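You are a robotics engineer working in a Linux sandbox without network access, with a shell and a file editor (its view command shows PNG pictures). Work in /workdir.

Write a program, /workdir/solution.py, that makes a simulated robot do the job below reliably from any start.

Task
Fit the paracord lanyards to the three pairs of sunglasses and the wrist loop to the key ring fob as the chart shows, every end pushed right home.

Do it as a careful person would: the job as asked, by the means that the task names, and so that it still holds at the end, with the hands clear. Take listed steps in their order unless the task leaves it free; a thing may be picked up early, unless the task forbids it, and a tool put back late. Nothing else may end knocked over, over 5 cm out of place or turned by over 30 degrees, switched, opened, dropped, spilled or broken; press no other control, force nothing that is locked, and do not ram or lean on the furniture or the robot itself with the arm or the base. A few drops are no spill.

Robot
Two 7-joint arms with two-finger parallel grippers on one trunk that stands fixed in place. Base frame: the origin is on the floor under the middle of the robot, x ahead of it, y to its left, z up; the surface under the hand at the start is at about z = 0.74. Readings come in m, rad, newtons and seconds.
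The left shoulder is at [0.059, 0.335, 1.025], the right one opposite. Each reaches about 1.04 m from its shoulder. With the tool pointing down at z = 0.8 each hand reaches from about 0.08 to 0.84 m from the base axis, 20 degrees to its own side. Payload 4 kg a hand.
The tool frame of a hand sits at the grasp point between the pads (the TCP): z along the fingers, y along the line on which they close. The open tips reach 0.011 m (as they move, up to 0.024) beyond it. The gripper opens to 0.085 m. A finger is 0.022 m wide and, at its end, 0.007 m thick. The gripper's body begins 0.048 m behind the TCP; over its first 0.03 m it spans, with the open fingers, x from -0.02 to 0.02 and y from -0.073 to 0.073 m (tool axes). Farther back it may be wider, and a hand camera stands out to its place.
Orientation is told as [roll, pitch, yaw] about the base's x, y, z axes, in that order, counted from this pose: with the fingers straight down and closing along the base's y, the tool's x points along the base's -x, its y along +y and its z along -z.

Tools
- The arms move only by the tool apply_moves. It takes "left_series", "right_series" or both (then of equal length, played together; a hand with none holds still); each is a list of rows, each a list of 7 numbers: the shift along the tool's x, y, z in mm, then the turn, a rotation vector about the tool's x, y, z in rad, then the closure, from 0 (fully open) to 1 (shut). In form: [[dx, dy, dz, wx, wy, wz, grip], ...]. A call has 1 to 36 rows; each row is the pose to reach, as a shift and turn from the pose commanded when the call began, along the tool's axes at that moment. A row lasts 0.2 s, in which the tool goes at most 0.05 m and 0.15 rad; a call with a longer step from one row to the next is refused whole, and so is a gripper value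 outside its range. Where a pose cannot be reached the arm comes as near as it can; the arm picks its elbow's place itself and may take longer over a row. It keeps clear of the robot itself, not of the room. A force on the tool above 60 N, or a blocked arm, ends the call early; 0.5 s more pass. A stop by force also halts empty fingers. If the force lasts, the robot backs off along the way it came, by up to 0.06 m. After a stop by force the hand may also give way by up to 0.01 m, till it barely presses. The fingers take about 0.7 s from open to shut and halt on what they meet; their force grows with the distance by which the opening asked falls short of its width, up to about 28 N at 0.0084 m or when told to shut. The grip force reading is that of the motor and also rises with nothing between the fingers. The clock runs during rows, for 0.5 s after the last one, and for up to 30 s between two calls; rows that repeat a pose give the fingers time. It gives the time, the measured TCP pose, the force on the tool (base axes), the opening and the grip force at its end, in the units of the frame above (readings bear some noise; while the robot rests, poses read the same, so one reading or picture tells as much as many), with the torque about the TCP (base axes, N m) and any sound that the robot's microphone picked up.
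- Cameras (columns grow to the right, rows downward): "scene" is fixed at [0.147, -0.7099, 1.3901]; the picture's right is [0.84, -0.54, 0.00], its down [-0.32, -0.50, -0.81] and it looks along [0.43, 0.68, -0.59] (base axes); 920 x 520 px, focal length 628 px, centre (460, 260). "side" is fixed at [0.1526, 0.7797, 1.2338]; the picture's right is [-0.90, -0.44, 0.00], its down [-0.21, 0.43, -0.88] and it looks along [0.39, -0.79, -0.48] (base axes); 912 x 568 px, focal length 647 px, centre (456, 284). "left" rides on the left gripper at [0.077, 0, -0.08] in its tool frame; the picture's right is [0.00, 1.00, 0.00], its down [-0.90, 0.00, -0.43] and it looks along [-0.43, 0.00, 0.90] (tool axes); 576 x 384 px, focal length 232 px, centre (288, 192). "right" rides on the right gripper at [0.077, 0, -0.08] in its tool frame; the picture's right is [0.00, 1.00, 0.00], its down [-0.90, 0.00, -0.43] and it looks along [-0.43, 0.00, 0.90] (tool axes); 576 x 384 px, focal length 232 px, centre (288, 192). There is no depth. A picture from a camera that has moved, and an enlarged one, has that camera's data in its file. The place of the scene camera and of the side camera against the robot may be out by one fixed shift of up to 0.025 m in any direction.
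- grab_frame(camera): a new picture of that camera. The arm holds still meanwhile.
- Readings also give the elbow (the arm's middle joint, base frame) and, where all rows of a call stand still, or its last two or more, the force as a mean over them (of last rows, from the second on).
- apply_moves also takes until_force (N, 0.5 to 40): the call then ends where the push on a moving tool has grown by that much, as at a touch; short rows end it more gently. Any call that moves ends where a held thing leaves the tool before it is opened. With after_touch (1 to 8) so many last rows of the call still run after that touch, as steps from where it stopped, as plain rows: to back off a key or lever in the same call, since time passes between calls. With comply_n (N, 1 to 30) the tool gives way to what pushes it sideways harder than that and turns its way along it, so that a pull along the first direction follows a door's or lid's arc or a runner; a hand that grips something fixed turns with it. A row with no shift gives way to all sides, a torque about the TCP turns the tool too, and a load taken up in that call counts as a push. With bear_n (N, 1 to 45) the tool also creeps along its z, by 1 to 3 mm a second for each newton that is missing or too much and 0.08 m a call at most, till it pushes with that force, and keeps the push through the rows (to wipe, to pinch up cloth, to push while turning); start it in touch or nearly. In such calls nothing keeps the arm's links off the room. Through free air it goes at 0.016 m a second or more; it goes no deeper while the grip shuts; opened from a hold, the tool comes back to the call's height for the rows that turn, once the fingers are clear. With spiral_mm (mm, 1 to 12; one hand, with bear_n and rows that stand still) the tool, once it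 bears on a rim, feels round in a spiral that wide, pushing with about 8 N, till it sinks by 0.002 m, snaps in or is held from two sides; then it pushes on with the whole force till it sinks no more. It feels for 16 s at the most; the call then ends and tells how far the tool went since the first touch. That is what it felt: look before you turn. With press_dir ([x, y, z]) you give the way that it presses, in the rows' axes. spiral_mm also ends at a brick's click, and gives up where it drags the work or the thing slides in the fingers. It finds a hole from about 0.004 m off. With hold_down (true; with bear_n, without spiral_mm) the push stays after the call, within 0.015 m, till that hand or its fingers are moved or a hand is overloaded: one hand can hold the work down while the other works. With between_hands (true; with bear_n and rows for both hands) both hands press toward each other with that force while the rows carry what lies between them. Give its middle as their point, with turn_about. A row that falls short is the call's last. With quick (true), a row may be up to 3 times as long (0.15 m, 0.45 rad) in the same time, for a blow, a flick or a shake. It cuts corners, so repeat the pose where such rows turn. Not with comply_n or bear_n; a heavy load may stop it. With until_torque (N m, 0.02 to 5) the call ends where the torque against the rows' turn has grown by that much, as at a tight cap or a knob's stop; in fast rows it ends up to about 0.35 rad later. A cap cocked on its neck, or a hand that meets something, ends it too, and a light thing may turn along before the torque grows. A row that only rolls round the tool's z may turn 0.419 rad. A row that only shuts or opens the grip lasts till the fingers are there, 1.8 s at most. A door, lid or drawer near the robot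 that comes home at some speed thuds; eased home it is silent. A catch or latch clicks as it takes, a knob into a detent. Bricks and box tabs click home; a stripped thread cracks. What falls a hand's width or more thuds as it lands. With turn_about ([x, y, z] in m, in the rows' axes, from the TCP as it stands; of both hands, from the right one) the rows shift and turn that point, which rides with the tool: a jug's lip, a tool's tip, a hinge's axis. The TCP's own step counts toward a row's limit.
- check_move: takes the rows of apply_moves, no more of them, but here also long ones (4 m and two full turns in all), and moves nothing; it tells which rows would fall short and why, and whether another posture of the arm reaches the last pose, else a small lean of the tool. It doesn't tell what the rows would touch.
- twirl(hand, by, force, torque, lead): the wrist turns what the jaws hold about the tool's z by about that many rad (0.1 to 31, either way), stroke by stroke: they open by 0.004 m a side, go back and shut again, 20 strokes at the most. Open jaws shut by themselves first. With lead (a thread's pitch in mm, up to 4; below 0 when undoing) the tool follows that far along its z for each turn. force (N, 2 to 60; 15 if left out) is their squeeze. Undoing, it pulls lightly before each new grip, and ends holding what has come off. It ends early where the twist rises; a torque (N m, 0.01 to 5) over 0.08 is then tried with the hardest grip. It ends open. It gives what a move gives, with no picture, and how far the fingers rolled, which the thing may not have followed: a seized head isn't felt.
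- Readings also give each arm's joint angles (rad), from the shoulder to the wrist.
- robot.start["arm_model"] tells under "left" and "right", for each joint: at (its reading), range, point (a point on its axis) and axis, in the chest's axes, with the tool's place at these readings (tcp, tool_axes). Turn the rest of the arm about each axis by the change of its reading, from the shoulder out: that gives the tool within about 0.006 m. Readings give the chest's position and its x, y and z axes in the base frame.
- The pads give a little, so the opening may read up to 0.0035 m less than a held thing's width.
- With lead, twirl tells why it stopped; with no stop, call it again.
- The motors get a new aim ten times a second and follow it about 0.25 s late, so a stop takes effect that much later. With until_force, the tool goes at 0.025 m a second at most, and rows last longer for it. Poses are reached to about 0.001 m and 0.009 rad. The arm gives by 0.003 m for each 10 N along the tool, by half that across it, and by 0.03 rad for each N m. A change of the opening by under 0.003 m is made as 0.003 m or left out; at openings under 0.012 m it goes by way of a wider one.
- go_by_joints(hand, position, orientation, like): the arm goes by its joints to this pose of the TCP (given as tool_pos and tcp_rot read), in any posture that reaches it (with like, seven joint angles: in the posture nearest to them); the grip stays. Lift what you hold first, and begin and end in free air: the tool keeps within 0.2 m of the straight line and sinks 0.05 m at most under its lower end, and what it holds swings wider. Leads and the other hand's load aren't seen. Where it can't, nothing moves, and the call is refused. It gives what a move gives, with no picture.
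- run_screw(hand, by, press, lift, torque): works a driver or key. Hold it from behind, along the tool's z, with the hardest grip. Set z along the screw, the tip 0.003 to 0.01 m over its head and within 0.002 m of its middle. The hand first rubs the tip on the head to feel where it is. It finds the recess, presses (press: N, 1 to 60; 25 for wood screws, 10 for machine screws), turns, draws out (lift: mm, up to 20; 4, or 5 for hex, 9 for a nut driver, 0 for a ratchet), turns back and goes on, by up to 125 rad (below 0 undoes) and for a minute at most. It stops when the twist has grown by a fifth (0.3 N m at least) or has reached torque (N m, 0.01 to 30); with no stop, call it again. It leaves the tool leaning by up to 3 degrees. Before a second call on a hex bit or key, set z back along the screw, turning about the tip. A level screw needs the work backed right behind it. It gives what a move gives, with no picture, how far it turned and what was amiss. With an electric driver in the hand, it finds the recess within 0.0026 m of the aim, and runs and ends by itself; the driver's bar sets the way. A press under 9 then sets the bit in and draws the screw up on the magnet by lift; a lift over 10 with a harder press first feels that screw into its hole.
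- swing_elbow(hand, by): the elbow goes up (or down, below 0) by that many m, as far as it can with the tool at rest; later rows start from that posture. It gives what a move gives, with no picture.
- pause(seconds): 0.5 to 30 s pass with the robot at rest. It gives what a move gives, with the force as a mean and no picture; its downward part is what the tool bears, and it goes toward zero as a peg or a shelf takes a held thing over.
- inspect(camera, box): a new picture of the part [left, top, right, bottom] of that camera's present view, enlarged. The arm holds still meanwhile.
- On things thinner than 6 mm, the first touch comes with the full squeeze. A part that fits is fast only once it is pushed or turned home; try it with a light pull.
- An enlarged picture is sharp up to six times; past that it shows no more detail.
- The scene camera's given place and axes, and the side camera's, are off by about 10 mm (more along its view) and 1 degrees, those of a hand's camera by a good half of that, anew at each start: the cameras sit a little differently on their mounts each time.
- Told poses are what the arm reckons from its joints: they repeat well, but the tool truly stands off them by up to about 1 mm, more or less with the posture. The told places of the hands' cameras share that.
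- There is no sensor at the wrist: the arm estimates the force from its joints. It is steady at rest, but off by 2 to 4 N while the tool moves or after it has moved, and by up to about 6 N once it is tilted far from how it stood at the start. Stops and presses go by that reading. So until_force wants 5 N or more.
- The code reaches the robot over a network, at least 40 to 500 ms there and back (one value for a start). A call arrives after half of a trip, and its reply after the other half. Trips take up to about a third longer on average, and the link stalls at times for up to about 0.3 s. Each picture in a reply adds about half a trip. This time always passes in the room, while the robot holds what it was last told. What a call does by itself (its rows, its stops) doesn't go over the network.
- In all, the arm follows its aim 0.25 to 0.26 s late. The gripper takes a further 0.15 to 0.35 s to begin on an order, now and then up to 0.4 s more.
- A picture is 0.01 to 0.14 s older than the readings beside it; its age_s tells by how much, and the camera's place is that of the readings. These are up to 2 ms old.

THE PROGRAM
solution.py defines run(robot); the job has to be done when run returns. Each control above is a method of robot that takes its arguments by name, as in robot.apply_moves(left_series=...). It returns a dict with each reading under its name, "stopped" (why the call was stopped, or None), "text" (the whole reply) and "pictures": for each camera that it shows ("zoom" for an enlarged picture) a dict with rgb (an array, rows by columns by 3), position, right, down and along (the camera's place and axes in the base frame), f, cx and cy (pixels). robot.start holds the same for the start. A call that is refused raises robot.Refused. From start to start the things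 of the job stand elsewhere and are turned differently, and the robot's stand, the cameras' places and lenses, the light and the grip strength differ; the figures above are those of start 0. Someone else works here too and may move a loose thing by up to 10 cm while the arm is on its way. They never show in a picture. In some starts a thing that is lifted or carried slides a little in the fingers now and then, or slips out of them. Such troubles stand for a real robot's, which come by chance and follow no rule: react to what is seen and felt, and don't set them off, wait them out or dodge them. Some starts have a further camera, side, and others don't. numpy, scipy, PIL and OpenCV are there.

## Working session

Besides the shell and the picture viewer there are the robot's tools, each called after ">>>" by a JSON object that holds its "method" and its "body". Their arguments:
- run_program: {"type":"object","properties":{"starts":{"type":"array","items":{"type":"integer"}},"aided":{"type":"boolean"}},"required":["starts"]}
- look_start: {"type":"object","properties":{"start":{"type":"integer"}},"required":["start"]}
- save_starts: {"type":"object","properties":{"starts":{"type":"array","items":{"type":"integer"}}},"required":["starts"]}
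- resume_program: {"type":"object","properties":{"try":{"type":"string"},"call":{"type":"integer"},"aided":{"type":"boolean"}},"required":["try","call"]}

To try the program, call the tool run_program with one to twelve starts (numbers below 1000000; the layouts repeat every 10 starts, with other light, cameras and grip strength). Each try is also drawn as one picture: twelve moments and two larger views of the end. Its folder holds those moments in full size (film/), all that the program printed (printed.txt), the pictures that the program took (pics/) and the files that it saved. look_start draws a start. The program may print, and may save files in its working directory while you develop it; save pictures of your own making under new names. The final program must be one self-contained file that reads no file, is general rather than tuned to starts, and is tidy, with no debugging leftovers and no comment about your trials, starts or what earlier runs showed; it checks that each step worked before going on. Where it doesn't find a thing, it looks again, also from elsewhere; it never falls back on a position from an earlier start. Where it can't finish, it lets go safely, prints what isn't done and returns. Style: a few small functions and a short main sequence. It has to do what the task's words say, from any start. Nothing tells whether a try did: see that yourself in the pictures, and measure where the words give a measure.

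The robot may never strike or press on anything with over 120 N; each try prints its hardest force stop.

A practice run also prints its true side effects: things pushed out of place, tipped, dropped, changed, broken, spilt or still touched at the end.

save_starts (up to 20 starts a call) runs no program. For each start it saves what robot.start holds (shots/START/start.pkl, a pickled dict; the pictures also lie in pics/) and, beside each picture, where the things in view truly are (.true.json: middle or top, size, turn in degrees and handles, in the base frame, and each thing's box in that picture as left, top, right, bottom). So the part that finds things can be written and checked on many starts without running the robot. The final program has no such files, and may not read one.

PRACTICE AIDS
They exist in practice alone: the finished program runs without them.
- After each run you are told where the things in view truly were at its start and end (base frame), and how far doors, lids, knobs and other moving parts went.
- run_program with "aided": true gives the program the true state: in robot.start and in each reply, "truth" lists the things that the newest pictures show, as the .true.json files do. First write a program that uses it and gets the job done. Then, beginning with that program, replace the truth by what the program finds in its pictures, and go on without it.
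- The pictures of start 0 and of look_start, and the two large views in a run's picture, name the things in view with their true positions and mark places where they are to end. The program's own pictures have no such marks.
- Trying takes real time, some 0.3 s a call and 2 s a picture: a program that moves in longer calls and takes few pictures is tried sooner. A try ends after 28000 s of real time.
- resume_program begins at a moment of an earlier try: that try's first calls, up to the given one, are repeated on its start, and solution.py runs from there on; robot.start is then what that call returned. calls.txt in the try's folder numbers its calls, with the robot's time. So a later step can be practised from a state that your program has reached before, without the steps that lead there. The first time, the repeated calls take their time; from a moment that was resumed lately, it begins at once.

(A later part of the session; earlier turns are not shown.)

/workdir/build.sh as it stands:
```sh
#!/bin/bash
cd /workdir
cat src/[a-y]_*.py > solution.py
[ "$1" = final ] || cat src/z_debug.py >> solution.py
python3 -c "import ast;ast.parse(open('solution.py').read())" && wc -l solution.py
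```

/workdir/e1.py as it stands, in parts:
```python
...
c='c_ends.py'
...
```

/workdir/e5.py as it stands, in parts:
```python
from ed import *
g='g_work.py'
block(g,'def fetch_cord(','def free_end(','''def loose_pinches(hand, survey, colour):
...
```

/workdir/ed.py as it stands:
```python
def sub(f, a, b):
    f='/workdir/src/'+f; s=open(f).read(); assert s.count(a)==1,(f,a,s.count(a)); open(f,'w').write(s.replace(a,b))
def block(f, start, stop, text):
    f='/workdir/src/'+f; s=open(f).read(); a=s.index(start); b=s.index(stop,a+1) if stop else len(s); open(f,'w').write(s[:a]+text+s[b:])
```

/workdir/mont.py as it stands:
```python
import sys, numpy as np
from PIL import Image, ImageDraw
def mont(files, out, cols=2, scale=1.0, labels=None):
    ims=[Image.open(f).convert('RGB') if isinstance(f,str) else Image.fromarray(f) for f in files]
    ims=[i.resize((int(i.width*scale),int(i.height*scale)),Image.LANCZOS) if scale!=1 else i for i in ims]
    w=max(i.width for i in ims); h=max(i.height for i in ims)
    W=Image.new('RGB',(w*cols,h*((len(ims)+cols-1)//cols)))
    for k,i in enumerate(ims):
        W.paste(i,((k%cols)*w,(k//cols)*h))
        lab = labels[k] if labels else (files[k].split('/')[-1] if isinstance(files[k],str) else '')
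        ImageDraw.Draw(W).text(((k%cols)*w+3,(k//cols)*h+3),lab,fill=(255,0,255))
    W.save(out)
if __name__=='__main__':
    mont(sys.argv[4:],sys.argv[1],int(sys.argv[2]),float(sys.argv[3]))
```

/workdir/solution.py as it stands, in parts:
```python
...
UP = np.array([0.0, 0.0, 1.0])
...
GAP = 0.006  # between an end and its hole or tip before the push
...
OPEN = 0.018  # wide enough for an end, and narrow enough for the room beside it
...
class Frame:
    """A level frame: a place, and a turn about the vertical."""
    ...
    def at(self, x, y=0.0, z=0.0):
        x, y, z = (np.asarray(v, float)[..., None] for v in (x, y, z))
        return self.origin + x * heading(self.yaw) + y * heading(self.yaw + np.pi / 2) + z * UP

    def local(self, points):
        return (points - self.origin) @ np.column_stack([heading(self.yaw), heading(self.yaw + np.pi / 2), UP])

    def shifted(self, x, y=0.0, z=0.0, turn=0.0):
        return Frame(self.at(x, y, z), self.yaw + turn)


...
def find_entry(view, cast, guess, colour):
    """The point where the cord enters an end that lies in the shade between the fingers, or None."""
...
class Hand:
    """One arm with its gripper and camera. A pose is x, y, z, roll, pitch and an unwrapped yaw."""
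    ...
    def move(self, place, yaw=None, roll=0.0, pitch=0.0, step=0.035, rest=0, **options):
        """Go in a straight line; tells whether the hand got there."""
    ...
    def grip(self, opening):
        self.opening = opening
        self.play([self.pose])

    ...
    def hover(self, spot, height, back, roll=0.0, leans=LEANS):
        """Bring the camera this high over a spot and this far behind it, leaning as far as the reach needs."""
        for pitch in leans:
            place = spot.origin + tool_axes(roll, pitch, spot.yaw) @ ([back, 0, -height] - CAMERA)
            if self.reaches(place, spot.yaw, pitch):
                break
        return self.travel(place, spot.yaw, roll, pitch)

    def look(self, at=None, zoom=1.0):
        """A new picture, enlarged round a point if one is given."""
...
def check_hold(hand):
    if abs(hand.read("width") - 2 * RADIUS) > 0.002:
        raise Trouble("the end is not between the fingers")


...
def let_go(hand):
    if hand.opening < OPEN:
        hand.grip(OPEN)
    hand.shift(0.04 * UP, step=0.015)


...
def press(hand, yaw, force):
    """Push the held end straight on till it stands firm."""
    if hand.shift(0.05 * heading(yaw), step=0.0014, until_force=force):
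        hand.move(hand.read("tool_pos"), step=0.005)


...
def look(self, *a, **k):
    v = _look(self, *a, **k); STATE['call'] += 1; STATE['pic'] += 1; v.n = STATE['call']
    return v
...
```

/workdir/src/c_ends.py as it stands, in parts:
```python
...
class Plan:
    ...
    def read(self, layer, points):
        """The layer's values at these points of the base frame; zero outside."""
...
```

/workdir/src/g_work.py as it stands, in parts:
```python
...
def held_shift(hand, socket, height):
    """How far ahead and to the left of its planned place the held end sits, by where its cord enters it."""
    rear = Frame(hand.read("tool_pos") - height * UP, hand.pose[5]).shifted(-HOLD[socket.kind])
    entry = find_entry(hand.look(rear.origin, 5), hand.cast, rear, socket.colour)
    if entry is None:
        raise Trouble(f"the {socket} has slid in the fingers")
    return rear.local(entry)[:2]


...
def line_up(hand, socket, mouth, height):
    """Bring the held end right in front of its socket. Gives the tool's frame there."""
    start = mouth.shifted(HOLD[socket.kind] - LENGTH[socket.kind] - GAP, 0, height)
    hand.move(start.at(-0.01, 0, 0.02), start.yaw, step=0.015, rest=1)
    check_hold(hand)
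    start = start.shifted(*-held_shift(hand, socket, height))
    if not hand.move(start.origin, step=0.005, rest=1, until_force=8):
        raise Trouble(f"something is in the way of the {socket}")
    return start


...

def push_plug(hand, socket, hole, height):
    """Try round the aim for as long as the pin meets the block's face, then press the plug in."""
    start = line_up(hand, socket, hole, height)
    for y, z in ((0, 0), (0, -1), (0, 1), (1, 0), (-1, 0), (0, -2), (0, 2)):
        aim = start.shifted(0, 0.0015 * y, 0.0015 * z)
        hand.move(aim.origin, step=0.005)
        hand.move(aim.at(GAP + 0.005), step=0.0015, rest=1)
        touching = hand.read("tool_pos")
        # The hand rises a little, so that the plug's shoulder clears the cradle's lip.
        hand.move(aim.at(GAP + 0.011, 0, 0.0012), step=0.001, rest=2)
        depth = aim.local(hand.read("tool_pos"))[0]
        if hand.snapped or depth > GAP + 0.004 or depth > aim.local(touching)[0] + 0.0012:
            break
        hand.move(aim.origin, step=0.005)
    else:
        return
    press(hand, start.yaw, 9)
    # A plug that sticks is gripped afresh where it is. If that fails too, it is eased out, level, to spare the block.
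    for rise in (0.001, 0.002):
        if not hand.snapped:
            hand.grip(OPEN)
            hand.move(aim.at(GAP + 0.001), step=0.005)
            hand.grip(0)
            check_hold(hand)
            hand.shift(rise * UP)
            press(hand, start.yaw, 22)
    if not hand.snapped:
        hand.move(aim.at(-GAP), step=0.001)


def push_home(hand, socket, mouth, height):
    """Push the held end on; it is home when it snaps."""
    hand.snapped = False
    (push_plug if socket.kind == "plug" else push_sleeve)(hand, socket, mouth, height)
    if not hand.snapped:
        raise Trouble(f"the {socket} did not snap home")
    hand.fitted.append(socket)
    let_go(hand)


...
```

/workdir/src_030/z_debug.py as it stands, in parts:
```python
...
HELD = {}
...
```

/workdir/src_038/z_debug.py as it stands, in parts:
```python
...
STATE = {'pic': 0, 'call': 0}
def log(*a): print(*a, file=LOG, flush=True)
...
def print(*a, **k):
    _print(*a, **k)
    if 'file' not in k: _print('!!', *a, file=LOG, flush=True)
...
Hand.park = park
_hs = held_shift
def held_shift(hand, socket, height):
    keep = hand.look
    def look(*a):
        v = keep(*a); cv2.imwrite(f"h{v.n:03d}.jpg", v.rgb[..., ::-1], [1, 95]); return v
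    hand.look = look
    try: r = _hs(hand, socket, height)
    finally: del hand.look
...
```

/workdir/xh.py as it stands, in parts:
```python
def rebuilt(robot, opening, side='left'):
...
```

```bash
cd /workdir && head -90 runs/047_start216/log.txt | cut -c1-220; cat xh.py; echo ----; cat x.py; echo ---; cat mkx.py; echo ---; cat lib.py; echo; cat t_hs.py
```

```text
c7 > calibrate ()
mount [-1.  -0.8 -0.4 -8.9  0.1 -7.7] rack [571.  66. 740.] 0.0
c19 > measure_rack ()
survey [22] bp[-33 250]-179/0.98c0.00
   c24 t44 move l [-80.1  80.1  24.1] err [  0.1   0.  -24. ] yaw0.00 w17.9 F [ 0.  -1.3  1.3]  stopped in row 21 (left hand): FORCE
c27 < see_block F[ 5.4 -2.8 28. ]0
c29 < see_block F[  5.8 145.4  28. ]0
mount [-1.  -0.8 -0.4 -8.9  0.1 -7.7] rack [576.4  63.4 740.4] -0.16431144043667414
c29 > fit_first_end ((right blue sleeve, right blue plug))
survey [31, 33, 36] bp[-98 330]174/1.00c0.00 op[-46 338]-180/1.00c0.13X bp[-40 251]179/1.00c0.00 op[ 27 274]180/1.00c0.00 bs[169 304]-6/0.98c0.00X
c39 < see_block F[ 0.4 -0.1 28. ]0
c39 < see_socket F[  0.4 -12.6  20.3]0
c39 < landing_spot F[-75.  157.4   0. ]90
   c44 t74 move l [-45.2 251.3  25.3] err [-0.1  0.2  0.4] yaw3.12 w17.9 F [ 0.4 -0.5  0.3] 
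c45 > lay_out (F[-75.  157.4   0. ]90, 272.0, -2.9, 3138.7)
c54 > push_home (right blue plug, F[  0.4 -12.6  20.3]0, 19.4)
   held [ 1.2 -0.5] h19.4
   c57 t98 move l [-32.7 -12.   39.3] err [ 0.3 -0.1  0.4] yaw-0.00 w12.2 F [1.4 1.2 1.2] 
c57 < line_up F[-32.4 -12.1  39.7]0
   c59 t101 move l [-24.  -12.1  39.7] err [ 2.6 -0.   0. ] yaw-0.00 w12.2 F [-3.6  0.5  1.3] 
   c60 t103 move l [-23.7 -13.2  39.3] err [8.3 1.1 1.6] yaw-0.00 w12.2 F [-11.9   0.6   2.2] 
   c64 t110 move l [-23.4 -13.1  37.9] err [8.  1.  1.5] yaw-0.00 w12.2 F [-12.    2.1   2. ] 
   c67 t115 move l [-23.9 -12.3  41.8] err [ 2.5  0.2 -0.6] yaw-0.00 w12.2 F [-3.8  0.4  2.6] 
   c68 t118 move l [-23.5 -12.7  42.3] err [8.1 0.6 0.1] yaw-0.00 w12.2 F [-12.5   2.5   4.7] 
   c71 t122 move l [-24.  -11.1  40.3] err [ 2.6  0.5 -0.6] yaw-0.00 w12.2 F [-5.  -0.4  0.3] 
   c72 t125 move l [-23.7 -11.6  40. ] err [8.3 1.  0.9] yaw-0.00 w12.2 F [-14.3   0.6   2. ] 
   c75 t130 move l [-24.  -14.1  39.6] err [2.6 0.5 0.1] yaw-0.00 w12.2 F [-5.8  0.8  1. ] 
   c76 t132 move l [-23.7 -14.5  39.2] err [8.3 0.9 1.7] yaw-0.00 w12.2 F [-14.    1.6   1.6] 
   c80 t139 move l [-21.1 -12.2  35.5] err [5.7 0.2 2.4] yaw-0.00 w12.2 F [-9.5  1.8 -0.9] 
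   c81 t141 move l [-19.8 -12.2  36.6] err [54.4  0.2  1.3] yaw-0.01 w12.2 F [-1.8  1.6  0.3]  stopped in row 5 (left hand): FORCE
   c86 t149 move l [-21.5 -12.7  36.1] err [46.1  0.7  1.6] yaw-0.01 w12.2 F [-3.  -0.2 -1. ]  stopped in row 14 (left hand): FORCE
   c91 t156 move l [-21.8 -13.   34.5] err [46.4  1.   4.2] yaw-0.02 w12.2 F [-2.5  1.8  0.1]  stopped in row 14 (left hand): FORCE
!! left hand: the right blue plug did not snap home
c92 > back_out ()
   c97 t171 move l [-44.2 252.   25.3] err [-1.1 -0.5  0.4] yaw3.12 w12.2 F [-1.4  0.9  1.4] 
c104 > fit_first_end ((right blue sleeve, right blue plug))
survey [106, 108, 111] op[-45 338]-180/1.00c0.12X bp[-98 329]174/1.00c0.00 op[ 27 273]179/1.00c0.00 bp[-45 256]-172/1.00c0.00 bs[169 304]-6/0.98c0.00X bs[-73 141]88/0.96c0.00
c114 < see_tip F[ -7.6 -56.1  40. ]0
c114 < see_socket F[ -7.6 -56.1  40. ]0
c114 < landing_spot F[-75.   63.9   0. ]90
   c118 t206 move l [-71.8 153.9  25.6] err [-0.4  0.3  0.1] yaw1.53 w17.9 F [ 0.6 -0.2  1.6] 
c119 > lay_out (F[-75.   63.9   0. ]90, 272.0, -2.9, 3138.7)
c127 > push_home (right blue sleeve, F[ -7.6 -56.1  40. ]0, 19.7)
   held [ 0.7 -0.6] h19.7
   c130 t226 move l [-34.1 -55.6  60.1] err [-0.2  0.1  0. ] yaw-0.00 w12.2 F [-1.8  0.1  0. ] 
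c130 < line_up F[-34.3 -55.5  60.1]0
   c131 t234 move l [ -7.6 -60.4  58.9] err [23.3  4.9  1.2] yaw-0.02 w12.2 F [-0.9  1.4  0.6]  heard: snap stopped in row 32 (left hand): FORCE
c133 < fit_first_end right blue sleeve
c133 > fit_second_end (right blue plug, right blue sleeve)
survey [136] bp[-83  35]87/1.00c0.00
survey [136, 138] bp[-83  35]87/1.00c0.00 op[ 26 274]-180/1.00c0.00
survey [136, 138, 140] bp[-83  35]87/1.00c0.00 op[ 26 274]-180/1.00c0.00
!! left hand: the blue block is not in sight
c160 > back_out ()
c163 > fit_second_end (right blue plug, right blue sleeve)
survey [165] bp[-83  34]88/1.00c0.00
survey [165, 167] bp[-83  34]88/1.00c0.00 op[ 26 275]-179/1.00c0.00
survey [165, 167, 169] bp[-83  34]88/1.00c0.00 op[ 26 275]-179/1.00c0.00
!! left hand: the blue block is not in sight
c189 > back_out ()
c192 > fit_second_end (right blue plug, right blue sleeve)
survey [194] bp[-83  35]88/1.00c0.00
survey [194, 196] bp[-83  35]88/1.00c0.00 op[ 26 275]-179/1.00c0.00
survey [194, 196, 198] bp[-83  35]88/1.00c0.00 op[ 26 275]-179/1.00c0.00
!! left hand: the blue block is not in sight
c218 > back_out ()
c221 > fit_second_end (right blue plug, right blue sleeve)
survey [223] bp[-83  35]88/1.00c0.00
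survey [223, 225] bp[-83  35]88/1.00c0.00 op[ 26 274]-179/1.00c0.00
survey [223, 225, 227] bp[-83  35]88/1.00c0.00 op[ 26 274]-179/1.00c0.00
!! left hand: the blue block is not in sight
c247 > back_out ()
c250 > fit_second_end (right blue plug, right blue sleeve)
survey [252] bp[-83  35]88/1.00c0.00
survey [252, 254] bp[-83  35]88/1.00c0.00 op[ 26 274]-180/1.00c0.00
survey [252, 254, 256] bp[-83  35]88/1.00c0.00 op[ 26 274]-180/1.00c0.00
!! left hand: the blue block is not in sight
c276 > back_out ()
c279 > fit_second_end (right blue plug, right blue sleeve)
survey [281] bp[-83  35]88/1.00c0.00
survey [281, 283] bp[-83  35]88/1.00c0.00 op[ 26 275]-180/1.00c0.00
survey [281, 283, 285] bp[-83  35]88/1.00c0.00 op[ 26 275]-180/1.00c0.00
!! left hand: the blue block is not in sight
c305 > back_out ()
c308 > fit_second_end (right blue plug, right blue sleeve)
survey [310] bp[-83  35]88/1.00c0.00
survey [310, 312] bp[-83  35]88/1.00c0.00 op[ 26 275]-179/1.00c0.00
survey [310, 312, 314] bp[-83  35]88/1.00c0.00 op[ 26 275]-179/1.00c0.00
!! left hand: the blue block is not in sight
c334 > back_out ()


def rebuilt(robot, opening, side='left'):
    h = Hand.__new__(Hand); h.robot, h.side, h.out = robot, side, 1 if side == 'left' else -1
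    h.shoulder = np.array(robot.start["chest position"]) + [0.059, 0.335 * h.out, 0]
    h.reply = robot.start
    h.pose = np.array([*h.read("tool_pos"), *h.read("tcp_rot")]); h.opening, h.snapped = opening, False
    h.mount = np.array([-0.0009735369595239272, -0.0007943604625247467, -0.00035549255875114616, -0.008895142093439924, 7.446741831722442e-05, -0.007695093101316521]); h.cast = np.float32([1.064846396446228, 1.022033929824829, 0.9130434989929199])
    h.rack = Frame(np.array([0.5764163607996788, 0.06338334666602374, 0.7404]), -0.002867775634314513); h.fitted, h.failed = [], []
    h.first_picture, h.first_pose = robot.grab_frame(camera=side)['pictures'][side], h.pose.copy()
    return h
def fixed_zoom(robot, cam, point, half=0.04):
    pic = robot.grab_frame(camera=cam)['pictures'][cam]; v = View(pic, np.zeros(6)); c = v.project(point)
    return [int(x) for x in (c[0] - 75, c[1] - 45, c[0] + 75, c[1] + 45)]
----

def run(robot):
    h = rebuilt(robot, 0.0); ims = []
    h.pose[3:5] = 0
    def snap():
        ims.append(h.look(h.place + 0.011 * heading(h.pose[5]) - 0.0195 * UP, 4).rgb)
        log(h.reply['t'], loc(h, h.read('tool_pos')), h.read('force'), h.read('width'), h.read('grasp_force'))
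    snap()
    _p = Hand.play
    def p(self, *a, **k):
        r = _p(self, *a, **k); snap(); return r
    Hand.play = p
    lay_out(h, h.rack.shifted(-0.075, 0.1574, 0, np.pi / 2), 0.272, h.rack.yaw, h.rack.yaw + np.pi)
    h.move(h.rack.at(-0.0424, -0.012, 0.0597), h.rack.yaw, step=0.015, rest=1)
    ims = [cv2.resize(i[:, 128:448], None, fx=1, fy=1) for i in ims]
    while len(ims) % 6: ims.append(ims[0] * 0)
    cv2.imwrite('m.jpg', np.vstack([np.hstack(ims[k:k + 6]) for k in range(0, len(ims), 6)])[..., ::-1])
---
"""mkx.py run call side : writes xh.py with a Hand rebuilt from the run's meta"""
import sys,pickle,numpy as np
run,call,side=sys.argv[1],int(sys.argv[2]),sys.argv[3]
M=pickle.load(open(f'/workdir/runs/{run}/meta.pkl','rb')); n=max(k for k in M if k<=call); pic,mount,cast,z,rack=M[n]
open('/workdir/xh.py','w').write(f'''

def rebuilt(robot, opening, side={side!r}):
    h = Hand.__new__(Hand); h.robot, h.side, h.out = robot, side, 1 if side == 'left' else -1
    h.shoulder = np.array(robot.start["chest position"]) + [0.059, 0.335 * h.out, 0]
    h.reply = robot.start
    h.pose = np.array([*h.read("tool_pos"), *h.read("tcp_rot")]); h.opening, h.snapped = opening, False
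    h.mount = np.array({mount.tolist()}); h.cast = np.float32({cast.tolist()})
    h.rack = Frame(np.array({rack[0].tolist()}), {float(rack[1])}); h.fitted, h.failed = [], []
    h.first_picture, h.first_pose = robot.grab_frame(camera=side)['pictures'][side], h.pose.copy()
    return h
def fixed_zoom(robot, cam, point, half=0.04):
    pic = robot.grab_frame(camera=cam)['pictures'][cam]; v = View(pic, np.zeros(6)); c = v.project(point)
    return [int(x) for x in (c[0] - 75, c[1] - 45, c[0] + 75, c[1] + 45)]
''')
---
import glob,pickle,json,sys,time
exec(''.join(open(f).read() for f in sorted(glob.glob('/workdir/src/[a-y]_*.py'))))
from mont import mont
np.set_printoptions(precision=1, suppress=True, linewidth=170)
def load(run,n):
    pic,mount,cast,z,rack=pickle.load(open(f'{run}/meta.pkl','rb'))[n]
    f=glob.glob(f'{run}/d{n:03d}_*')[0]
    pic=dict(pic,rgb=cv2.imread(f)[...,::-1].copy())
    return Plan(View(pic,mount),cast,z),Frame(*rack)
def draw(plan,ends):
    im=plan.view.rgb.copy()
    for e in ends:
        o=np.array(OUTLINE[e.kind]); o=np.vstack([o,o[::-1]*[1,-1]])
        px=plan.view.project(e.frame.at(o[:,0],o[:,1]))
        cv2.polylines(im,[(px*16).astype(np.int32)],True,(255,0,255),1,cv2.LINE_AA,4)
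        cv2.putText(im,f'{e.colour[0]}{e.kind[0]}{e.score:.2f}',tuple(px[0].astype(int)+[8,0]),0,0.5,(255,255,0),1)
    return im
def old_plans(keys=('survey','close')):
    M=pickle.load(open('/workdir/v/mounts.pkl','rb'))
    for (s,c),m in M.items():
        D=pickle.load(open(f'/workdir/runs/009_start{s}/data.pkl','rb')); d=D[c]
        for key in keys:
            for k,p in enumerate(d[key]): yield f'{s}{c[0]}{key[0]}{k}',Plan(View(p,m),d['cast'],0.746),[t for t in D['truth'] if 'size' in t]

import os,types
def old_module(d='src_026'):
    m=types.ModuleType('old'); sys.modules['old']=m; exec(''.join(open(f).read() for f in sorted(glob.glob(f'/workdir/{d}/[a-y]_*.py'))),m.__dict__); return m
_casts={}
def shots(pattern,runs='02[1-6]'):
    for run in sorted(glob.glob(f'/workdir/runs/{runs}_*')):
        if not os.path.exists(run+'/meta.pkl'): continue
        M=pickle.load(open(run+'/meta.pkl','rb'))
        for f in sorted(glob.glob(run+'/d*_add.jpg')):
            n=int(f.split('/')[-1][1:4]); key=(run,tuple(M[n][2]))
            if key not in _casts: _casts[key]=colour_cast(cv2.imread(f)[...,::-1])
        for f in sorted(glob.glob(f'{run}/d*_{pattern}.jpg')):
            n=int(f.split('/')[-1][1:4]); pic,mount,cast,z,rack=M[n]
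            yield f'{run[14:]}:{n}',dict(pic,rgb=cv2.imread(f)[...,::-1].copy()),mount,_casts[run,tuple(cast)],z,Frame(*rack)
def gained(pic,g): return dict(pic,rgb=np.clip(pic['rgb']*float(g),0,255).astype(np.uint8))

import sys,glob,re,numpy as np
num=lambda s:np.array([float(x) for x in re.findall(r'-?\d+\.?\d*',s)])
B=[]
for run in sorted(sum((glob.glob(f'runs/{p}*') for p in sys.argv[1:]),[])):
    T=open(run+'/log.txt').read(); out={'l':[],'r':[]}
    for seg in re.split(r'(?=c\d+ > push_home)',T)[1:]:
        head=seg.split('\n')[0]; m=re.search(r'held \[(.*?)\] h([\d.]+)',seg)
        if not m: continue
        side='l' if ('blue' in head or 'orange' in head) else 'r'
        out[side].append(('P' if 'plug' in head else 's')+f"{num(m[1])[0]:+.1f}")
    print(run[5:],' '.join(out['l']),'|',' '.join(out['r']))
    B+= [(num(a)[0], (num(a)[1]+37)%148-37 if num(a)[1]>-200 else num(a)[1]+254, int(b), run[5:]) for a,b in re.findall(r'< see_block F\[(.*?)\](-?\d+)\nc\d+ < see_socket',T)]
A=np.array([b[:3] for b in B]); print(len(A),'blocks; percentiles 1,5,50,95,99'); print(np.percentile(A,[1,5,50,95,99],axis=0).round(1).T)
print([(round(b[0],1),round(b[1],1),b[2],b[3]) for b in B if abs(b[0])>1.2 or abs(b[1])>1.2 or abs(b[2])>2])
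```

View /workdir/runs/048_start216/m.jpg

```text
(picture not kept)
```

```bash
cd /workdir && cat > t_pl.py <<'EOF'
import sys,glob,re
for run in sorted(sum((glob.glob(f'runs/{p}*') for p in sys.argv[1:]),[])):
    try: T=open(run+'/log.txt').read()
    except: continue
    out=[]
    for seg in re.split(r'(?=c\d+ > push_home)',T)[1:]:
        head=seg.split('\n')[0]
        if 'plug' not in head: continue
        seg=re.split(r'< fit_|> back_out',seg)[0]
        m=re.search(r'c(\d+) < line_up',seg); s=re.search(r'c(\d+) t[^\n]*snap',seg)
        out.append(f"{int(s[1])-int(m[1])}" + (f"@{m[1]}" if int(s[1])-int(m[1])>4 else '') if m and s else 'X')
    print(run[5:],' '.join(out))
EOF
python3 t_pl.py 02 03 047; cat ed.py
```

```text
020_start3 
021_start3 X X X X X X X X
021_start5 X X X X X X
021_start6 X X X X X X X X
021_start7 X X X X
022_start5 
023_start5 
024_start7 
025_start0 X X X X X X X X
025_start1 X X X X X X X X X
025_start4 X X X X X X X X
025_start5 X X X X X X X X
025_start8 X X X X X X X X X
025_start9 X X X X X X X X
026_start18 X X X X X X X X
026_start24 X X X X X X X X
026_start35 X X X X X X X X
026_start6 X X X X X X X X
029_start35 
030_start107 X X X X X X X X
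030_start110 X X X X X X X X
030_start111 X X X X X X X X
030_start117 X X X X X X X
030_start126 X X X X X X X X
030_start129 X X X X X X X
030_start132 X X X X X X X
030_start133 X X X X X X X X
031_start129 
032_start129 
033_start129 
034_start129 
035_start104 4 4 4 4 4 4 4
035_start105 4 4 4 4 4 4 4 3
035_start108 4 4 4 4 4 4 4 4
035_start117 4 4 4 4 4 4 4 4
035_start129 4 4 4 4
035_start132 4 4 4 4 4 4 4 4
036_start104 
037_start117 
038_start101 4 4 4 4 4 4 4 4
038_start103 4 4 4 4 4 4 4 4
038_start104 4 4 4 4 4 4 4 4
038_start129 4 4 4 4 4 4 4 4
039_start200 4 4 4 4 4 4 4 4
039_start201 4 4 4 4 4 4 4 4
039_start202 4 4 4 4 4 4 4 3
039_start203 4 4 4 4 4 4 4 4
039_start204 4 4 4 4 4 4 4 4
039_start205 4 4 4 4 4 4 X X
039_start206 4 4 4 4 9@319 4 4 4
039_start207 4 4 4 4 4 4 4 4
039_start208 4 4 4 4 4 4 4 4
039_start209 4 4 4 4 4 4 8@423 4
047_start210 4 4 4 4 4 4 4 4
047_start211 4 4 4 4 4 4 4 4
047_start212 4 4 4 4 4 4 4 4
047_start213 4 4 4 4 4 4 4 4
047_start214 9@57 4 4 4 4 4 4 4
047_start215 4 4 4 4 4 4 4 4
047_start216 X 4 4
047_start217 4 4 4 4 4 4 4 4
047_start218 4 4 4 4 14@291 4 4 4
047_start219 4 4 4 4 4 4 X 4 4
def sub(f, a, b):
    f='/workdir/src/'+f; s=open(f).read(); assert s.count(a)==1,(f,a,s.count(a)); open(f,'w').write(s.replace(a,b))
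def block(f, start, stop, text):
    f='/workdir/src/'+f; s=open(f).read(); a=s.index(start); b=s.index(stop,a+1) if stop else len(s); open(f,'w').write(s[:a]+text+s[b:])
```

```bash
cd /workdir && show(){ awk -v a=$2 -v b=$3 '{ if (match($0,/c[0-9]+/)) { n=substr($0,RSTART+1,RLENGTH-1)+0; if ($0 ~ /^ *c[0-9]+ /) cur=n } if (cur>=a && cur<=b) print }' runs/$1/log.txt | cut -c1-170; echo; }; show 039_start206 316 330; show 039_start209 420 433; show 047_start214 54 68; show 047_start218 288 307; grep -n "!!" runs/047_start219/log.txt
```

```text
c316 > push_home (left green plug, F[   0.2 -135.9   20.3]-0, 19.7)
   held [-6.1  1. ] h19.7
   c319 t624 move r [ -25.6 -137.    39.3] err [0.4 0.3 0.7] yaw-0.00 w12.0 F [-0.7 -0.6  1.3] 
c319 < line_up F[ -25.2 -136.7   40. ]-0
   c322 t630 move r [ -13.6 -136.4   39.9] err [ 5.4 -0.5  1.3] yaw-0.00 w12.0 F [-8.9  0.6  2.7] 
   c323 t632 move r [ -10.7 -136.2   40.2] err [52.5 -0.9  1. ] yaw-0.00 w12.0 F [-2.2  1.2  0.5]  stopped in row 6 (right hand): FORCE
   c328 t641 move r [ -10.7 -136.4   40. ] err [42.5 -0.7  1. ] yaw0.00 w12.0 F [-1.3  0.1  0.9]  heard: snap stopped in row 17 (right hand): FORCE
c330 < fit_first_end left green plug
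c330 > fit_second_end (left green sleeve, left green plug)
survey [333] gp[ -30 -369]-179/1.00c0.00 gs[ -81 -240]-83/0.95c0.00

c420 > push_home (left yellow plug, F[  -0.9 -243.    20.3]3, 19.5)
   held [0.5 0.2] h19.5
   c423 t726 move r [ -32.8 -244.7   39.3] err [-0.   0.1  0.5] yaw0.05 w12.0 F [ 1.2 -1.3  0.4] 
c423 < line_up F[ -32.8 -244.6   39.8]3
   c425 t729 move r [ -25. -244.   39.] err [ 3.1 -0.1  0.8] yaw0.05 w12.0 F [-6.5 -0.7  2.1] 
   c426 t732 move r [ -24.6 -243.9   39.3] err [8.7 0.1 1.7] yaw0.05 w12.0 F [-15.5  -1.3   2.6] 
   c430 t738 move r [ -20.7 -243.4   38.7] err [ 4.8 -0.4  0.8] yaw0.05 w12.0 F [-8.  -1.7  1.4] 
   c431 t741 move r [ -16.2 -243.3   39. ] err [50.3  1.7  0.5] yaw0.05 w12.0 F [-0.7 -1.6 -0.1]  heard: snap stopped in row 8 (right hand): FORCE
c433 < fit_first_end left yellow plug
c433 > fit_second_end (right yellow plug, left yellow plug)
survey [436] yp[ -72 -394]-85/1.00c0.00

c54 > push_home (right blue plug, F[  0.3 -12.2  20.3]0, 19.4)
   held [-0.9  0.3] h19.4
   c57 t106 move l [-30.6 -12.7  39.5] err [0.4 0.3 0.2] yaw-0.01 w12.0 F [ 0.  -0.1  1.9] 
c57 < line_up F[-30.2 -12.5  39.7]0
   c60 t112 move l [-18.7 -12.3  39.3] err [ 5.5 -0.2  1.6] yaw-0.01 w12.0 F [-8.2  0.8  0.4] 
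   c61 t114 move l [-17.2 -12.2  40.1] err [54.  -0.3  0.8] yaw-0.02 w12.0 F [-0.8  0.  -0.5]  stopped in row 7 (left hand): FORCE
   c66 t122 move l [-17.7 -13.5  41.2] err [44.5  1.  -0.5] yaw-0.02 w12.0 F [-1.4  0.4  0. ]  heard: snap stopped in row 15 (left hand): FORCE
c68 < fit_first_end right blue plug
c68 > fit_second_end (right blue sleeve, right blue plug)
survey [71] bp[ 48 300]-153/0.98c0.00 bs[-74 144]88/0.97c0.00 os[ 18 280]-56/0.94c0.07X

c288 > push_home (left green plug, F[   0.3 -135.8   20.3]0, 19.4)
   held [-3.1 -0.4] h19.4
   c291 t567 move r [ -27.7 -134.9   39.1] err [-0.4 -0.5  0.6] yaw0.01 w12.0 F [1.3 1.8 0. ] 
c291 < line_up F[ -28.1 -135.4   39.7]0
   c293 t571 move r [ -21.1 -134.8   40.1] err [ 4.  -0.6 -0.4] yaw0.01 w12.0 F [-6.3  0.   3.9] 
   c294 t574 move r [ -18.3 -134.9   40. ] err [ 7.2 -0.6  0.9] yaw0.01 w12.0 F [-12.4  -1.5   4. ] 
   c295 t576 move r [ -12.7 -134.7   38. ] err [51.6 -0.7  2.9] yaw0.01 w12.0 F [-0.6  0.7  1.3]  stopped in row 10 (right hand): FORCE
   c300 t586 move r [ -12.8 -134.7   37.7] err [41.7 -0.7  3. ] yaw0.02 w12.0 F [-0.6  0.2  1.3]  stopped in row 17 (right hand): FORCE
   c305 t596 move r [ -10.1 -134.6   41. ] err [39.  -0.8  0.7] yaw0.02 w12.0 F [-3.3  0.3  1.1]  heard: snap stopped in row 18 (right hand): FORCE
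c307 < fit_first_end left green plug
c307 > fit_second_end (left green sleeve, left green plug)

199:!! right hand: the end is not between the fingers
228:!! All ends are home.
```

```bash
cd /workdir && cp -r src src_047 && cat > x.py <<'EOF'

def rock(hand, hole):
    lever = hole.local(hand.read("tool_pos"))
    for pitch in (0, 0.05, 0.1, 0.15, 0.2, 0, -0.05, -0.1, -0.15):
        x, y, z = Rotation.from_euler("y", pitch).apply(lever)
        hand.move(hole.at(x + 0.011, y, z), pitch=pitch, step=0.001, rest=2)
        print(pitch, (hole.local(hand.read('tool_pos')) * 1000), hand.read('force'), hand.snapped)
        if hand.snapped:
            break
    hand.move(hand.read("tool_pos"), pitch=pitch, step=0.005)

def push2(hand, start, hole):
    for y, z in ((0, 0), (0, -1), (0, 1), (1, 0), (-1, 0), (0, -2), (0, 2)):
        aim = start.shifted(0, 0.0015 * y, 0.0015 * z)
        hand.move(aim.origin, step=0.005)
        hand.move(aim.at(GAP + 0.005), step=0.0015, rest=1)
        touching = hand.read("tool_pos")
        hand.move(aim.at(GAP + 0.011, 0, 0.0012), step=0.001, rest=2)
        depth = aim.local(hand.read("tool_pos"))[0]
        if hand.snapped or depth > GAP + 0.004 or depth > aim.local(touching)[0] + 0.0012:
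            break
        hand.move(aim.origin, step=0.005)
    else:
        return
    press(hand, start.yaw, 9)
    print('aim', y, z, hole.local(hand.read('tool_pos')) * 1000, hand.snapped)
    for _ in range(2):
        if not hand.snapped:
            hand.grip(OPEN)
            hand.move(aim.at(GAP + 0.001), step=0.005)
            hand.grip(0)
            check_hold(hand)
            rock(hand, hole)

def run(robot):
    side = 'left' if abs(robot.start['left_width'] - 0.012) < 0.002 else 'right'
    h = rebuilt(robot, 0.0, side); h.pose[3:5] = 0
    start = Frame(h.place + [0, 0, 0.0004], h.pose[5])
    held = {98: 1.2, 624: -6.1, 106: -0.9, 567: -3.1}.get(round(robot.start['t']), 0.5) / 1000
    hole = start.shifted(GAP + 0.0255 + held, 0, -0.0195)
    h.rack = hole
    push2(h, start, hole)
    let_go(h)
    h.hover(hole, 0.15, 0.05); cv2.imwrite('m.jpg', h.look(hole.origin, 3).rgb[..., ::-1])
EOF
./build.sh; cat xh.py x.py >> solution.py
```

```text
1212 solution.py
```

>>> {"method": "resume_program", "body": {"try": "047_start216", "call": 57}}

```text
start 216: the program ran to its end; ended at 111 s after 10 calls; force stops 0; side effects: none; picture: runs/049_start216/film.png
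truly, at the start (base frame, m): orange lanyard cord middle [0.736, 0.337, 0.743]; orange cord sleeve middle [0.887, 0.332, 0.746], turned -91.0 degrees; orange cord plug middle [0.587, 0.337, 0.746], turned -91.0 degrees; orange lanyard cord middle [0.665, 0.403, 0.743]; orange cord plug middle [0.516, 0.402, 0.746], turned -90.0 degrees; orange cord sleeve middle [0.816, 0.403, 0.746], turned -90.0 degrees; blue lanyard cord middle [0.612, 0.378, 0.743]; blue cord sleeve middle [0.762, 0.365, 0.746], turned -96.0 degrees; blue cord plug middle [0.464, 0.395, 0.746], turned -96.0 degrees; blue lanyard cord middle [0.67, 0.311, 0.743]; blue cord plug middle [0.521, 0.315, 0.746], turned -92.0 degrees; blue cord sleeve middle [0.82, 0.304, 0.746], turned -92.0 degrees; green lanyard cord middle [0.657, -0.299, 0.743]; green cord sleeve middle [0.797, -0.352, 0.746], turned -111.0 degrees; green cord plug middle [0.518, -0.245, 0.746], turned -111.0 degrees; green lanyard cord middle [0.676, -0.301, 0.743]
truly, at the end (base frame, m): orange lanyard cord middle [0.736, 0.337, 0.743]; orange cord sleeve middle [0.887, 0.332, 0.746], turned -91.0 degrees; orange cord plug middle [0.587, 0.337, 0.746], turned -91.0 degrees; orange lanyard cord middle [0.665, 0.403, 0.743]; orange cord plug middle [0.516, 0.402, 0.746], turned -90.0 degrees; orange cord sleeve middle [0.816, 0.403, 0.746], turned -90.0 degrees; blue lanyard cord middle [0.612, 0.378, 0.743]; blue cord sleeve middle [0.762, 0.365, 0.746], turned -96.0 degrees; blue cord plug middle [0.464, 0.395, 0.746], turned -96.0 degrees; blue lanyard cord middle [0.496, 0.092, 0.746]; blue cord plug middle [0.57, 0.05, 0.762], turned 93.0 degrees; blue cord sleeve middle [0.503, 0.22, 0.746], turned -24.0 degrees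; green lanyard cord middle [0.657, -0.299, 0.743]; green cord sleeve middle [0.797, -0.352, 0.746], turned -111.0 degrees; green cord plug middle [0.518, -0.245, 0.746], turned -111.0 degrees; green lanyard cord middle [0.676, -0.301, 0.743]
aim 0 0 [-15.1  -0.8  19.4] True
```

```bash
cd /workdir && cat runs/049_start216/log.txt | cut -c1-200; sed -n 50,70p runs/047_start216/calls.txt | cut -c1-150; cat runs/049_start216/calls.txt | tail -15 | cut -c1-150
```

```text
   c3 t103 move l [-20.6  -0.6  18.9] err [4.9 0.6 1.8] yaw-0.01 w12.2 F [-7.1  2.8  0.9] 
   c4 t106 move l [-15.1  -0.8  19.4] err [49.4  0.8  1.3] yaw-0.01 w12.2 F [0.3 1.  1.1]  heard: snap stopped in row 10 (left hand): FORCE
!! aim 0 0 [-15.1  -0.8  19.4] True
50 86.8 s apply_moves
51 88.0 s apply_moves
52 90.0 s apply_moves
53 91.6 s apply_moves
54 93.1 s apply_moves
55 95.6 s apply_moves
56 95.7 s inspect
57 97.6 s apply_moves
58 98.4 s apply_moves
59 100.8 s apply_moves
60 103.2 s apply_moves
61 104.7 s apply_moves
62 105.7 s apply_moves
63 108.1 s apply_moves
64 110.5 s apply_moves
65 112.0 s apply_moves
66 112.8 s apply_moves
67 115.3 s apply_moves
68 117.7 s apply_moves
69 119.1 s apply_moves
70 119.9 s apply_moves
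53 91.6 s apply_moves
54 93.1 s apply_moves
55 95.6 s apply_moves
56 95.7 s inspect
57 97.6 s apply_moves
58 97.7 s grab_frame
59 98.6 s apply_moves
60 101.0 s apply_moves
61 103.4 s apply_moves
62 105.9 s apply_moves
63 107.2 s apply_moves
64 108.4 s apply_moves
65 109.4 s apply_moves
66 110.6 s apply_moves
67 110.7 s inspect
```

View /workdir/runs/049_start216/m.jpg

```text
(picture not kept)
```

```bash
cd /workdir && sed -i 's/h.place + \[0, 0, 0.0004\]/h.place.copy()/' x.py && ./build.sh; cat xh.py x.py >> solution.py
```

```text
1212 solution.py
```

>>> {"method": "resume_program", "body": {"try": "047_start216", "call": 57}}

```text
start 216: the program ran to its end; ended at 111 s after 10 calls; force stops 0; side effects: none; picture: runs/050_start216/film.png
truly, at the start (base frame, m): orange lanyard cord middle [0.736, 0.337, 0.743]; orange cord sleeve middle [0.887, 0.332, 0.746], turned -91.0 degrees; orange cord plug middle [0.587, 0.337, 0.746], turned -91.0 degrees; orange lanyard cord middle [0.665, 0.403, 0.743]; orange cord plug middle [0.516, 0.402, 0.746], turned -90.0 degrees; orange cord sleeve middle [0.816, 0.403, 0.746], turned -90.0 degrees; blue lanyard cord middle [0.612, 0.378, 0.743]; blue cord sleeve middle [0.762, 0.365, 0.746], turned -96.0 degrees; blue cord plug middle [0.464, 0.395, 0.746], turned -96.0 degrees; blue lanyard cord middle [0.67, 0.311, 0.743]; blue cord plug middle [0.521, 0.315, 0.746], turned -92.0 degrees; blue cord sleeve middle [0.82, 0.304, 0.746], turned -92.0 degrees; green lanyard cord middle [0.657, -0.299, 0.743]; green cord sleeve middle [0.797, -0.352, 0.746], turned -111.0 degrees; green cord plug middle [0.518, -0.245, 0.746], turned -111.0 degrees; green lanyard cord middle [0.676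, -0.301, 0.743]
truly, at the end (base frame, m): orange lanyard cord middle [0.736, 0.337, 0.743]; orange cord sleeve middle [0.887, 0.332, 0.746], turned -91.0 degrees; orange cord plug middle [0.587, 0.337, 0.746], turned -91.0 degrees; orange lanyard cord middle [0.665, 0.403, 0.743]; orange cord plug middle [0.516, 0.402, 0.746], turned -90.0 degrees; orange cord sleeve middle [0.816, 0.403, 0.746], turned -90.0 degrees; blue lanyard cord middle [0.612, 0.378, 0.743]; blue cord sleeve middle [0.762, 0.365, 0.746], turned -96.0 degrees; blue cord plug middle [0.464, 0.395, 0.746], turned -96.0 degrees; blue lanyard cord middle [0.496, 0.094, 0.745]; blue cord plug middle [0.571, 0.051, 0.76], turned 90.0 degrees; blue cord sleeve middle [0.503, 0.22, 0.746], turned -24.0 degrees; green lanyard cord middle [0.657, -0.299, 0.743]; green cord sleeve middle [0.797, -0.352, 0.746], turned -111.0 degrees; green cord plug middle [0.518, -0.245, 0.746], turned -111.0 degrees; green lanyard cord middle [0.676, -0.301, 0.743]
aim 0 0 [-15.3  -0.9  19.6] True
```

```bash
cd /workdir && cat runs/050_start216/log.txt | cut -c1-200
```

```text
   c3 t103 move l [-20.5  -0.6  19.1] err [4.8 0.6 1.6] yaw-0.01 w12.2 F [-7.4  0.1  0.7] 
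   c4 t106 move l [-15.3  -0.9  19.6] err [49.6  0.9  1.1] yaw-0.01 w12.2 F [ 0.   0.7 -0.6]  heard: snap stopped in row 9 (left hand): FORCE
!! aim 0 0 [-15.3  -0.9  19.6] True
```

```bash
cd /workdir && python3 - <<'EOF'
from ed import *
block('g_work.py','def push_plug','def push_home','''def rock(hand, hole):
    """Keep pushing, and tilt the hand about the hole's mouth till the plug lies level and snaps in."""
    lever = hole.local(hand.read("tool_pos"))
    for pitch in (0, 0.05, 0.1, 0.15, 0.2, 0, -0.05, -0.1, -0.15):
        x, y, z = Rotation.from_euler("y", pitch).apply(lever)
        hand.move(hole.at(x + 0.011, y, z), pitch=pitch, step=0.001, rest=2)
        if hand.snapped:
            break
    hand.move(hand.read("tool_pos"), pitch=pitch, step=0.005)


def push_plug(hand, socket, hole, height):
    """Try round the aim for as long as the pin meets the block's face, then press the plug in."""
    start = line_up(hand, socket, hole, height)
    for y, z in ((0, 0), (0, -1), (0, 1), (1, 0), (-1, 0), (0, -2), (0, 2)):
        aim = start.shifted(0, 0.0015 * y, 0.0015 * z)
        hand.move(aim.origin, step=0.005)
        hand.move(aim.at(GAP + 0.005), step=0.0015, rest=1)
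        touching = hand.read("tool_pos")
        # The hand rises a little, so that the plug's shoulder clears the cradle's lip.
        hand.move(aim.at(GAP + 0.011, 0, 0.0012), step=0.001, rest=2)
        depth = aim.local(hand.read("tool_pos"))[0]
        if hand.snapped or depth > GAP + 0.004 or depth > aim.local(touching)[0] + 0.0012:
            break
        hand.move(aim.origin, step=0.005)
    else:
        return
    press(hand, start.yaw, 9)
    # A plug that sticks is gripped afresh where it is. If that fails too, it is eased out, level, to spare the block.
    for _ in range(2):
        if not hand.snapped:
            hand.grip(OPEN)
            hand.move(aim.at(GAP + 0.001), step=0.005)
            hand.grip(0)
            check_hold(hand)
            rock(hand, hole)
    if not hand.snapped:
        hand.move(aim.at(-GAP), step=0.001)


''')
sub('g_work.py','entry = find_entry(hand.look(rear.origin, 5), hand.cast, rear, socket.colour)','entry = find_entry(hand.look(rear.at(0.014), 4), hand.cast, rear, socket.colour)')
sub('g_work.py','hand.move(start.at(-0.01, 0, 0.02), start.yaw, step=0.015, rest=1)','hand.move(start.at(-0.01, 0, 0.03), start.yaw, step=0.015, rest=1)')
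sub('z_debug.py','''v = keep(*a); cv2.imwrite(f"h{v.n:03d}.jpg", v.rgb[..., ::-1], [1, 95]); return v''','''v = keep(*a); cv2.imwrite(f"h{v.n:03d}.jpg", v.rgb[..., ::-1], [1, 95])
        HELD[v.n] = ({k: x for k, x in v.picture.items() if k != 'rgb'}, hand.mount, hand.cast, hand.read('tool_pos'), hand.pose[5], height, socket.colour, socket.kind, STATE.get('tilt', 0))
        pickle.dump(HELD, open('held.pkl', 'wb')); return v''')
sub('z_debug.py','_hs = held_shift\n','_hs = held_shift\nHELD = {}\n')
EOF
cat > inj.py <<'EOF'

_take = Hand.take
RNG = np.random.default_rng()
SEEN = {}
_te = take_end
def take_end(hand, seen):
    STATE['kind'] = (seen.colour, seen.kind)
    return _te(hand, seen)
def take(self):
    if sys._getframe(1).f_code.co_name == 'take_end':
        tilt = STATE['tilt'] = float(RNG.choice(TILTS)) if STATE.get('last') != (STATE['kind'], len(self.fitted)) else 0.0
        STATE['last'] = (STATE['kind'], len(self.fitted))
        log('   TILT nose-up', tilt)
        pivot = Frame(self.place - 0.0197 * UP, self.pose[5])
        self.move(pivot.at(*Rotation.from_euler('y', tilt).apply([0, 0, 0.0197])) + max(0, 0.011 * abs(tilt) - 0.0012) * UP, pitch=tilt, step=0.005, rest=1)
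    _take(self)
Hand.take = take
TILTS = [0.08, 0.12, 0.16, 0.2, 0.24, -0.08, -0.14]
EOF
./build.sh; cat inj.py >> solution.py
```

```text
1225 solution.py
```

>>> {"method": "run_program", "body": {"starts": [200,203]}}

```text
start 200: the program ran to its end; ended at 1417 s after 764 calls; force stops 0; side effects: none; picture: runs/051_start200/film.png
truly, at the start (base frame, m): orange lanyard cord middle [0.497, 0.394, 0.743]; orange cord sleeve middle [0.648, 0.386, 0.746], turned -92.0 degrees; orange cord plug middle [0.348, 0.399, 0.746], turned -93.0 degrees; orange lanyard cord middle [0.618, 0.25, 0.744]; orange cord plug middle [0.478, 0.285, 0.746], turned -125.0 degrees; orange cord sleeve middle [0.763, 0.213, 0.746], turned -104.0 degrees; blue lanyard cord middle [0.449, 0.262, 0.747]; blue cord sleeve middle [0.554, 0.27, 0.746], turned -76.0 degrees; blue cord plug middle [0.43, 0.199, 0.746], turned 36.0 degrees; blue lanyard cord middle [0.521, 0.285, 0.743]; blue cord plug middle [0.424, 0.255, 0.746], turned -55.0 degrees; blue cord sleeve middle [0.625, 0.292, 0.746], turned -86.0 degrees; green lanyard cord middle [0.492, -0.301, 0.743]; green cord sleeve middle [0.642, -0.304, 0.746], turned -92.0 degrees; green cord plug middle [0.343, -0.296, 0.746], turned -92.0 degrees; green lanyard cord middle [0.594, -0.369, 0.743]
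truly, at the end (base frame, m): orange lanyard cord middle [0.398, 0.198, 0.751]; orange cord sleeve middle [0.47, 0.223, 0.78], turned 73.0 degrees; orange cord plug middle [0.471, 0.174, 0.76], turned 90.0 degrees; orange lanyard cord middle [0.398, 0.107, 0.752]; orange cord plug middle [0.471, 0.149, 0.76], turned 92.0 degrees; orange cord sleeve middle [0.459, 0.112, 0.78], turned 142.0 degrees; blue lanyard cord middle [0.399, -0.012, 0.751]; blue cord sleeve middle [0.46, -0.038, 0.78], turned -143.0 degrees; blue cord plug middle [0.471, 0.001, 0.76], turned 89.0 degrees; blue lanyard cord middle [0.406, 0.065, 0.751]; blue cord plug middle [0.471, 0.026, 0.76], turned 65.0 degrees; blue cord sleeve middle [0.468, 0.073, 0.78], turned -93.0 degrees; green lanyard cord middle [0.391, -0.142, 0.747]; green cord sleeve middle [0.422, -0.194, 0.758], turned 46.0 degrees; green cord plug middle [0.46, -0.122, 0.746], turned 100.0 degrees; green lanyard cord middle [0.595, -0.369, 0.743]
left hand: the thing slipped out of the fingers
left hand: the end is not between the fingers
left hand: the end is not between the fingers
right hand: the end is not between the fingers
right hand: the end is not between the fingers
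right hand: no cord lies where it can be taken
right hand: no cord lies where it can be taken
right hand: no cord lies where it can be taken
right hand: no cord lies where it can be taken
right hand: no cord lies where it can be taken
right hand: no cord lies where it can be taken
right hand: the end is not between the fingers
Not fitted: left green plug, right green plug, right green sleeve

start 203: the program ran to its end; ended at 1284 s after 801 calls; force stops 0; side effects: shades red tipped; picture: runs/051_start203/film.png
truly, at the start (base frame, m): orange lanyard cord middle [0.601, 0.336, 0.743]; orange cord sleeve middle [0.749, 0.344, 0.746], turned -95.0 degrees; orange cord plug middle [0.453, 0.329, 0.746], turned -86.0 degrees; orange lanyard cord middle [0.502, 0.382, 0.743]; orange cord plug middle [0.353, 0.384, 0.746], turned -91.0 degrees; orange cord sleeve middle [0.652, 0.379, 0.746], turned -90.0 degrees; blue lanyard cord middle [0.536, 0.358, 0.744]; blue cord sleeve middle [0.658, 0.403, 0.749], turned 4.0 degrees; blue cord plug middle [0.389, 0.349, 0.746], turned -78.0 degrees; blue lanyard cord middle [0.538, 0.291, 0.743]; blue cord plug middle [0.389, 0.292, 0.746], turned -90.0 degrees; blue cord sleeve middle [0.688, 0.289, 0.746], turned -90.0 degrees; green lanyard cord middle [0.515, -0.248, 0.743]; green cord sleeve middle [0.665, -0.257, 0.746], turned -94.0 degrees; green cord plug middle [0.366, -0.237, 0.746], turned -94.0 degrees; green lanyard cord middle [0.641, -0.292, 0.743]
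truly, at the end (base frame, m): orange lanyard cord middle [0.402, 0.254, 0.751]; orange cord sleeve middle [0.466, 0.268, 0.779], turned -179.0 degrees; orange cord plug middle [0.471, 0.223, 0.76], turned 90.0 degrees; orange lanyard cord middle [0.394, 0.17, 0.752]; orange cord plug middle [0.471, 0.198, 0.76], turned -69.0 degrees; orange cord sleeve middle [0.465, 0.156, 0.779], turned -90.0 degrees; blue lanyard cord middle [0.396, 0.099, 0.752]; blue cord sleeve middle [0.468, 0.122, 0.779], turned -132.0 degrees; blue cord plug middle [0.471, 0.075, 0.76], turned 91.0 degrees; blue lanyard cord middle [0.405, 0.044, 0.75]; blue cord plug middle [0.471, 0.049, 0.76], turned 93.0 degrees; blue cord sleeve middle [0.462, 0.01, 0.78], turned 162.0 degrees; green lanyard cord middle [0.41, -0.217, 0.744]; green cord sleeve middle [0.397, -0.287, 0.746], turned -1.0 degrees; green cord plug middle [0.34, -0.132, 0.746], turned -122.0 degrees; green lanyard cord middle [0.641, -0.292, 0.743]
left hand: the right blue sleeve did not snap home
left hand: the right orange plug did not snap home
left hand: the end is not between the fingers
left hand: the left orange plug did not snap home
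right hand: the left green plug did not snap home
right hand: the tip for the left green sleeve is not in sight
right hand: the tip for the left green sleeve is not in sight
right hand: the tip for the left green sleeve is not in sight
right hand: the tip for the left green sleeve is not in sight
right hand: the tip for the left green sleeve is not in sight
right hand: the tip for the left green sleeve is not in sight
right hand: the tip for the left green sleeve is not in sight
Not fitted: left green sleeve, left green plug, right green plug, right green sleeve
```

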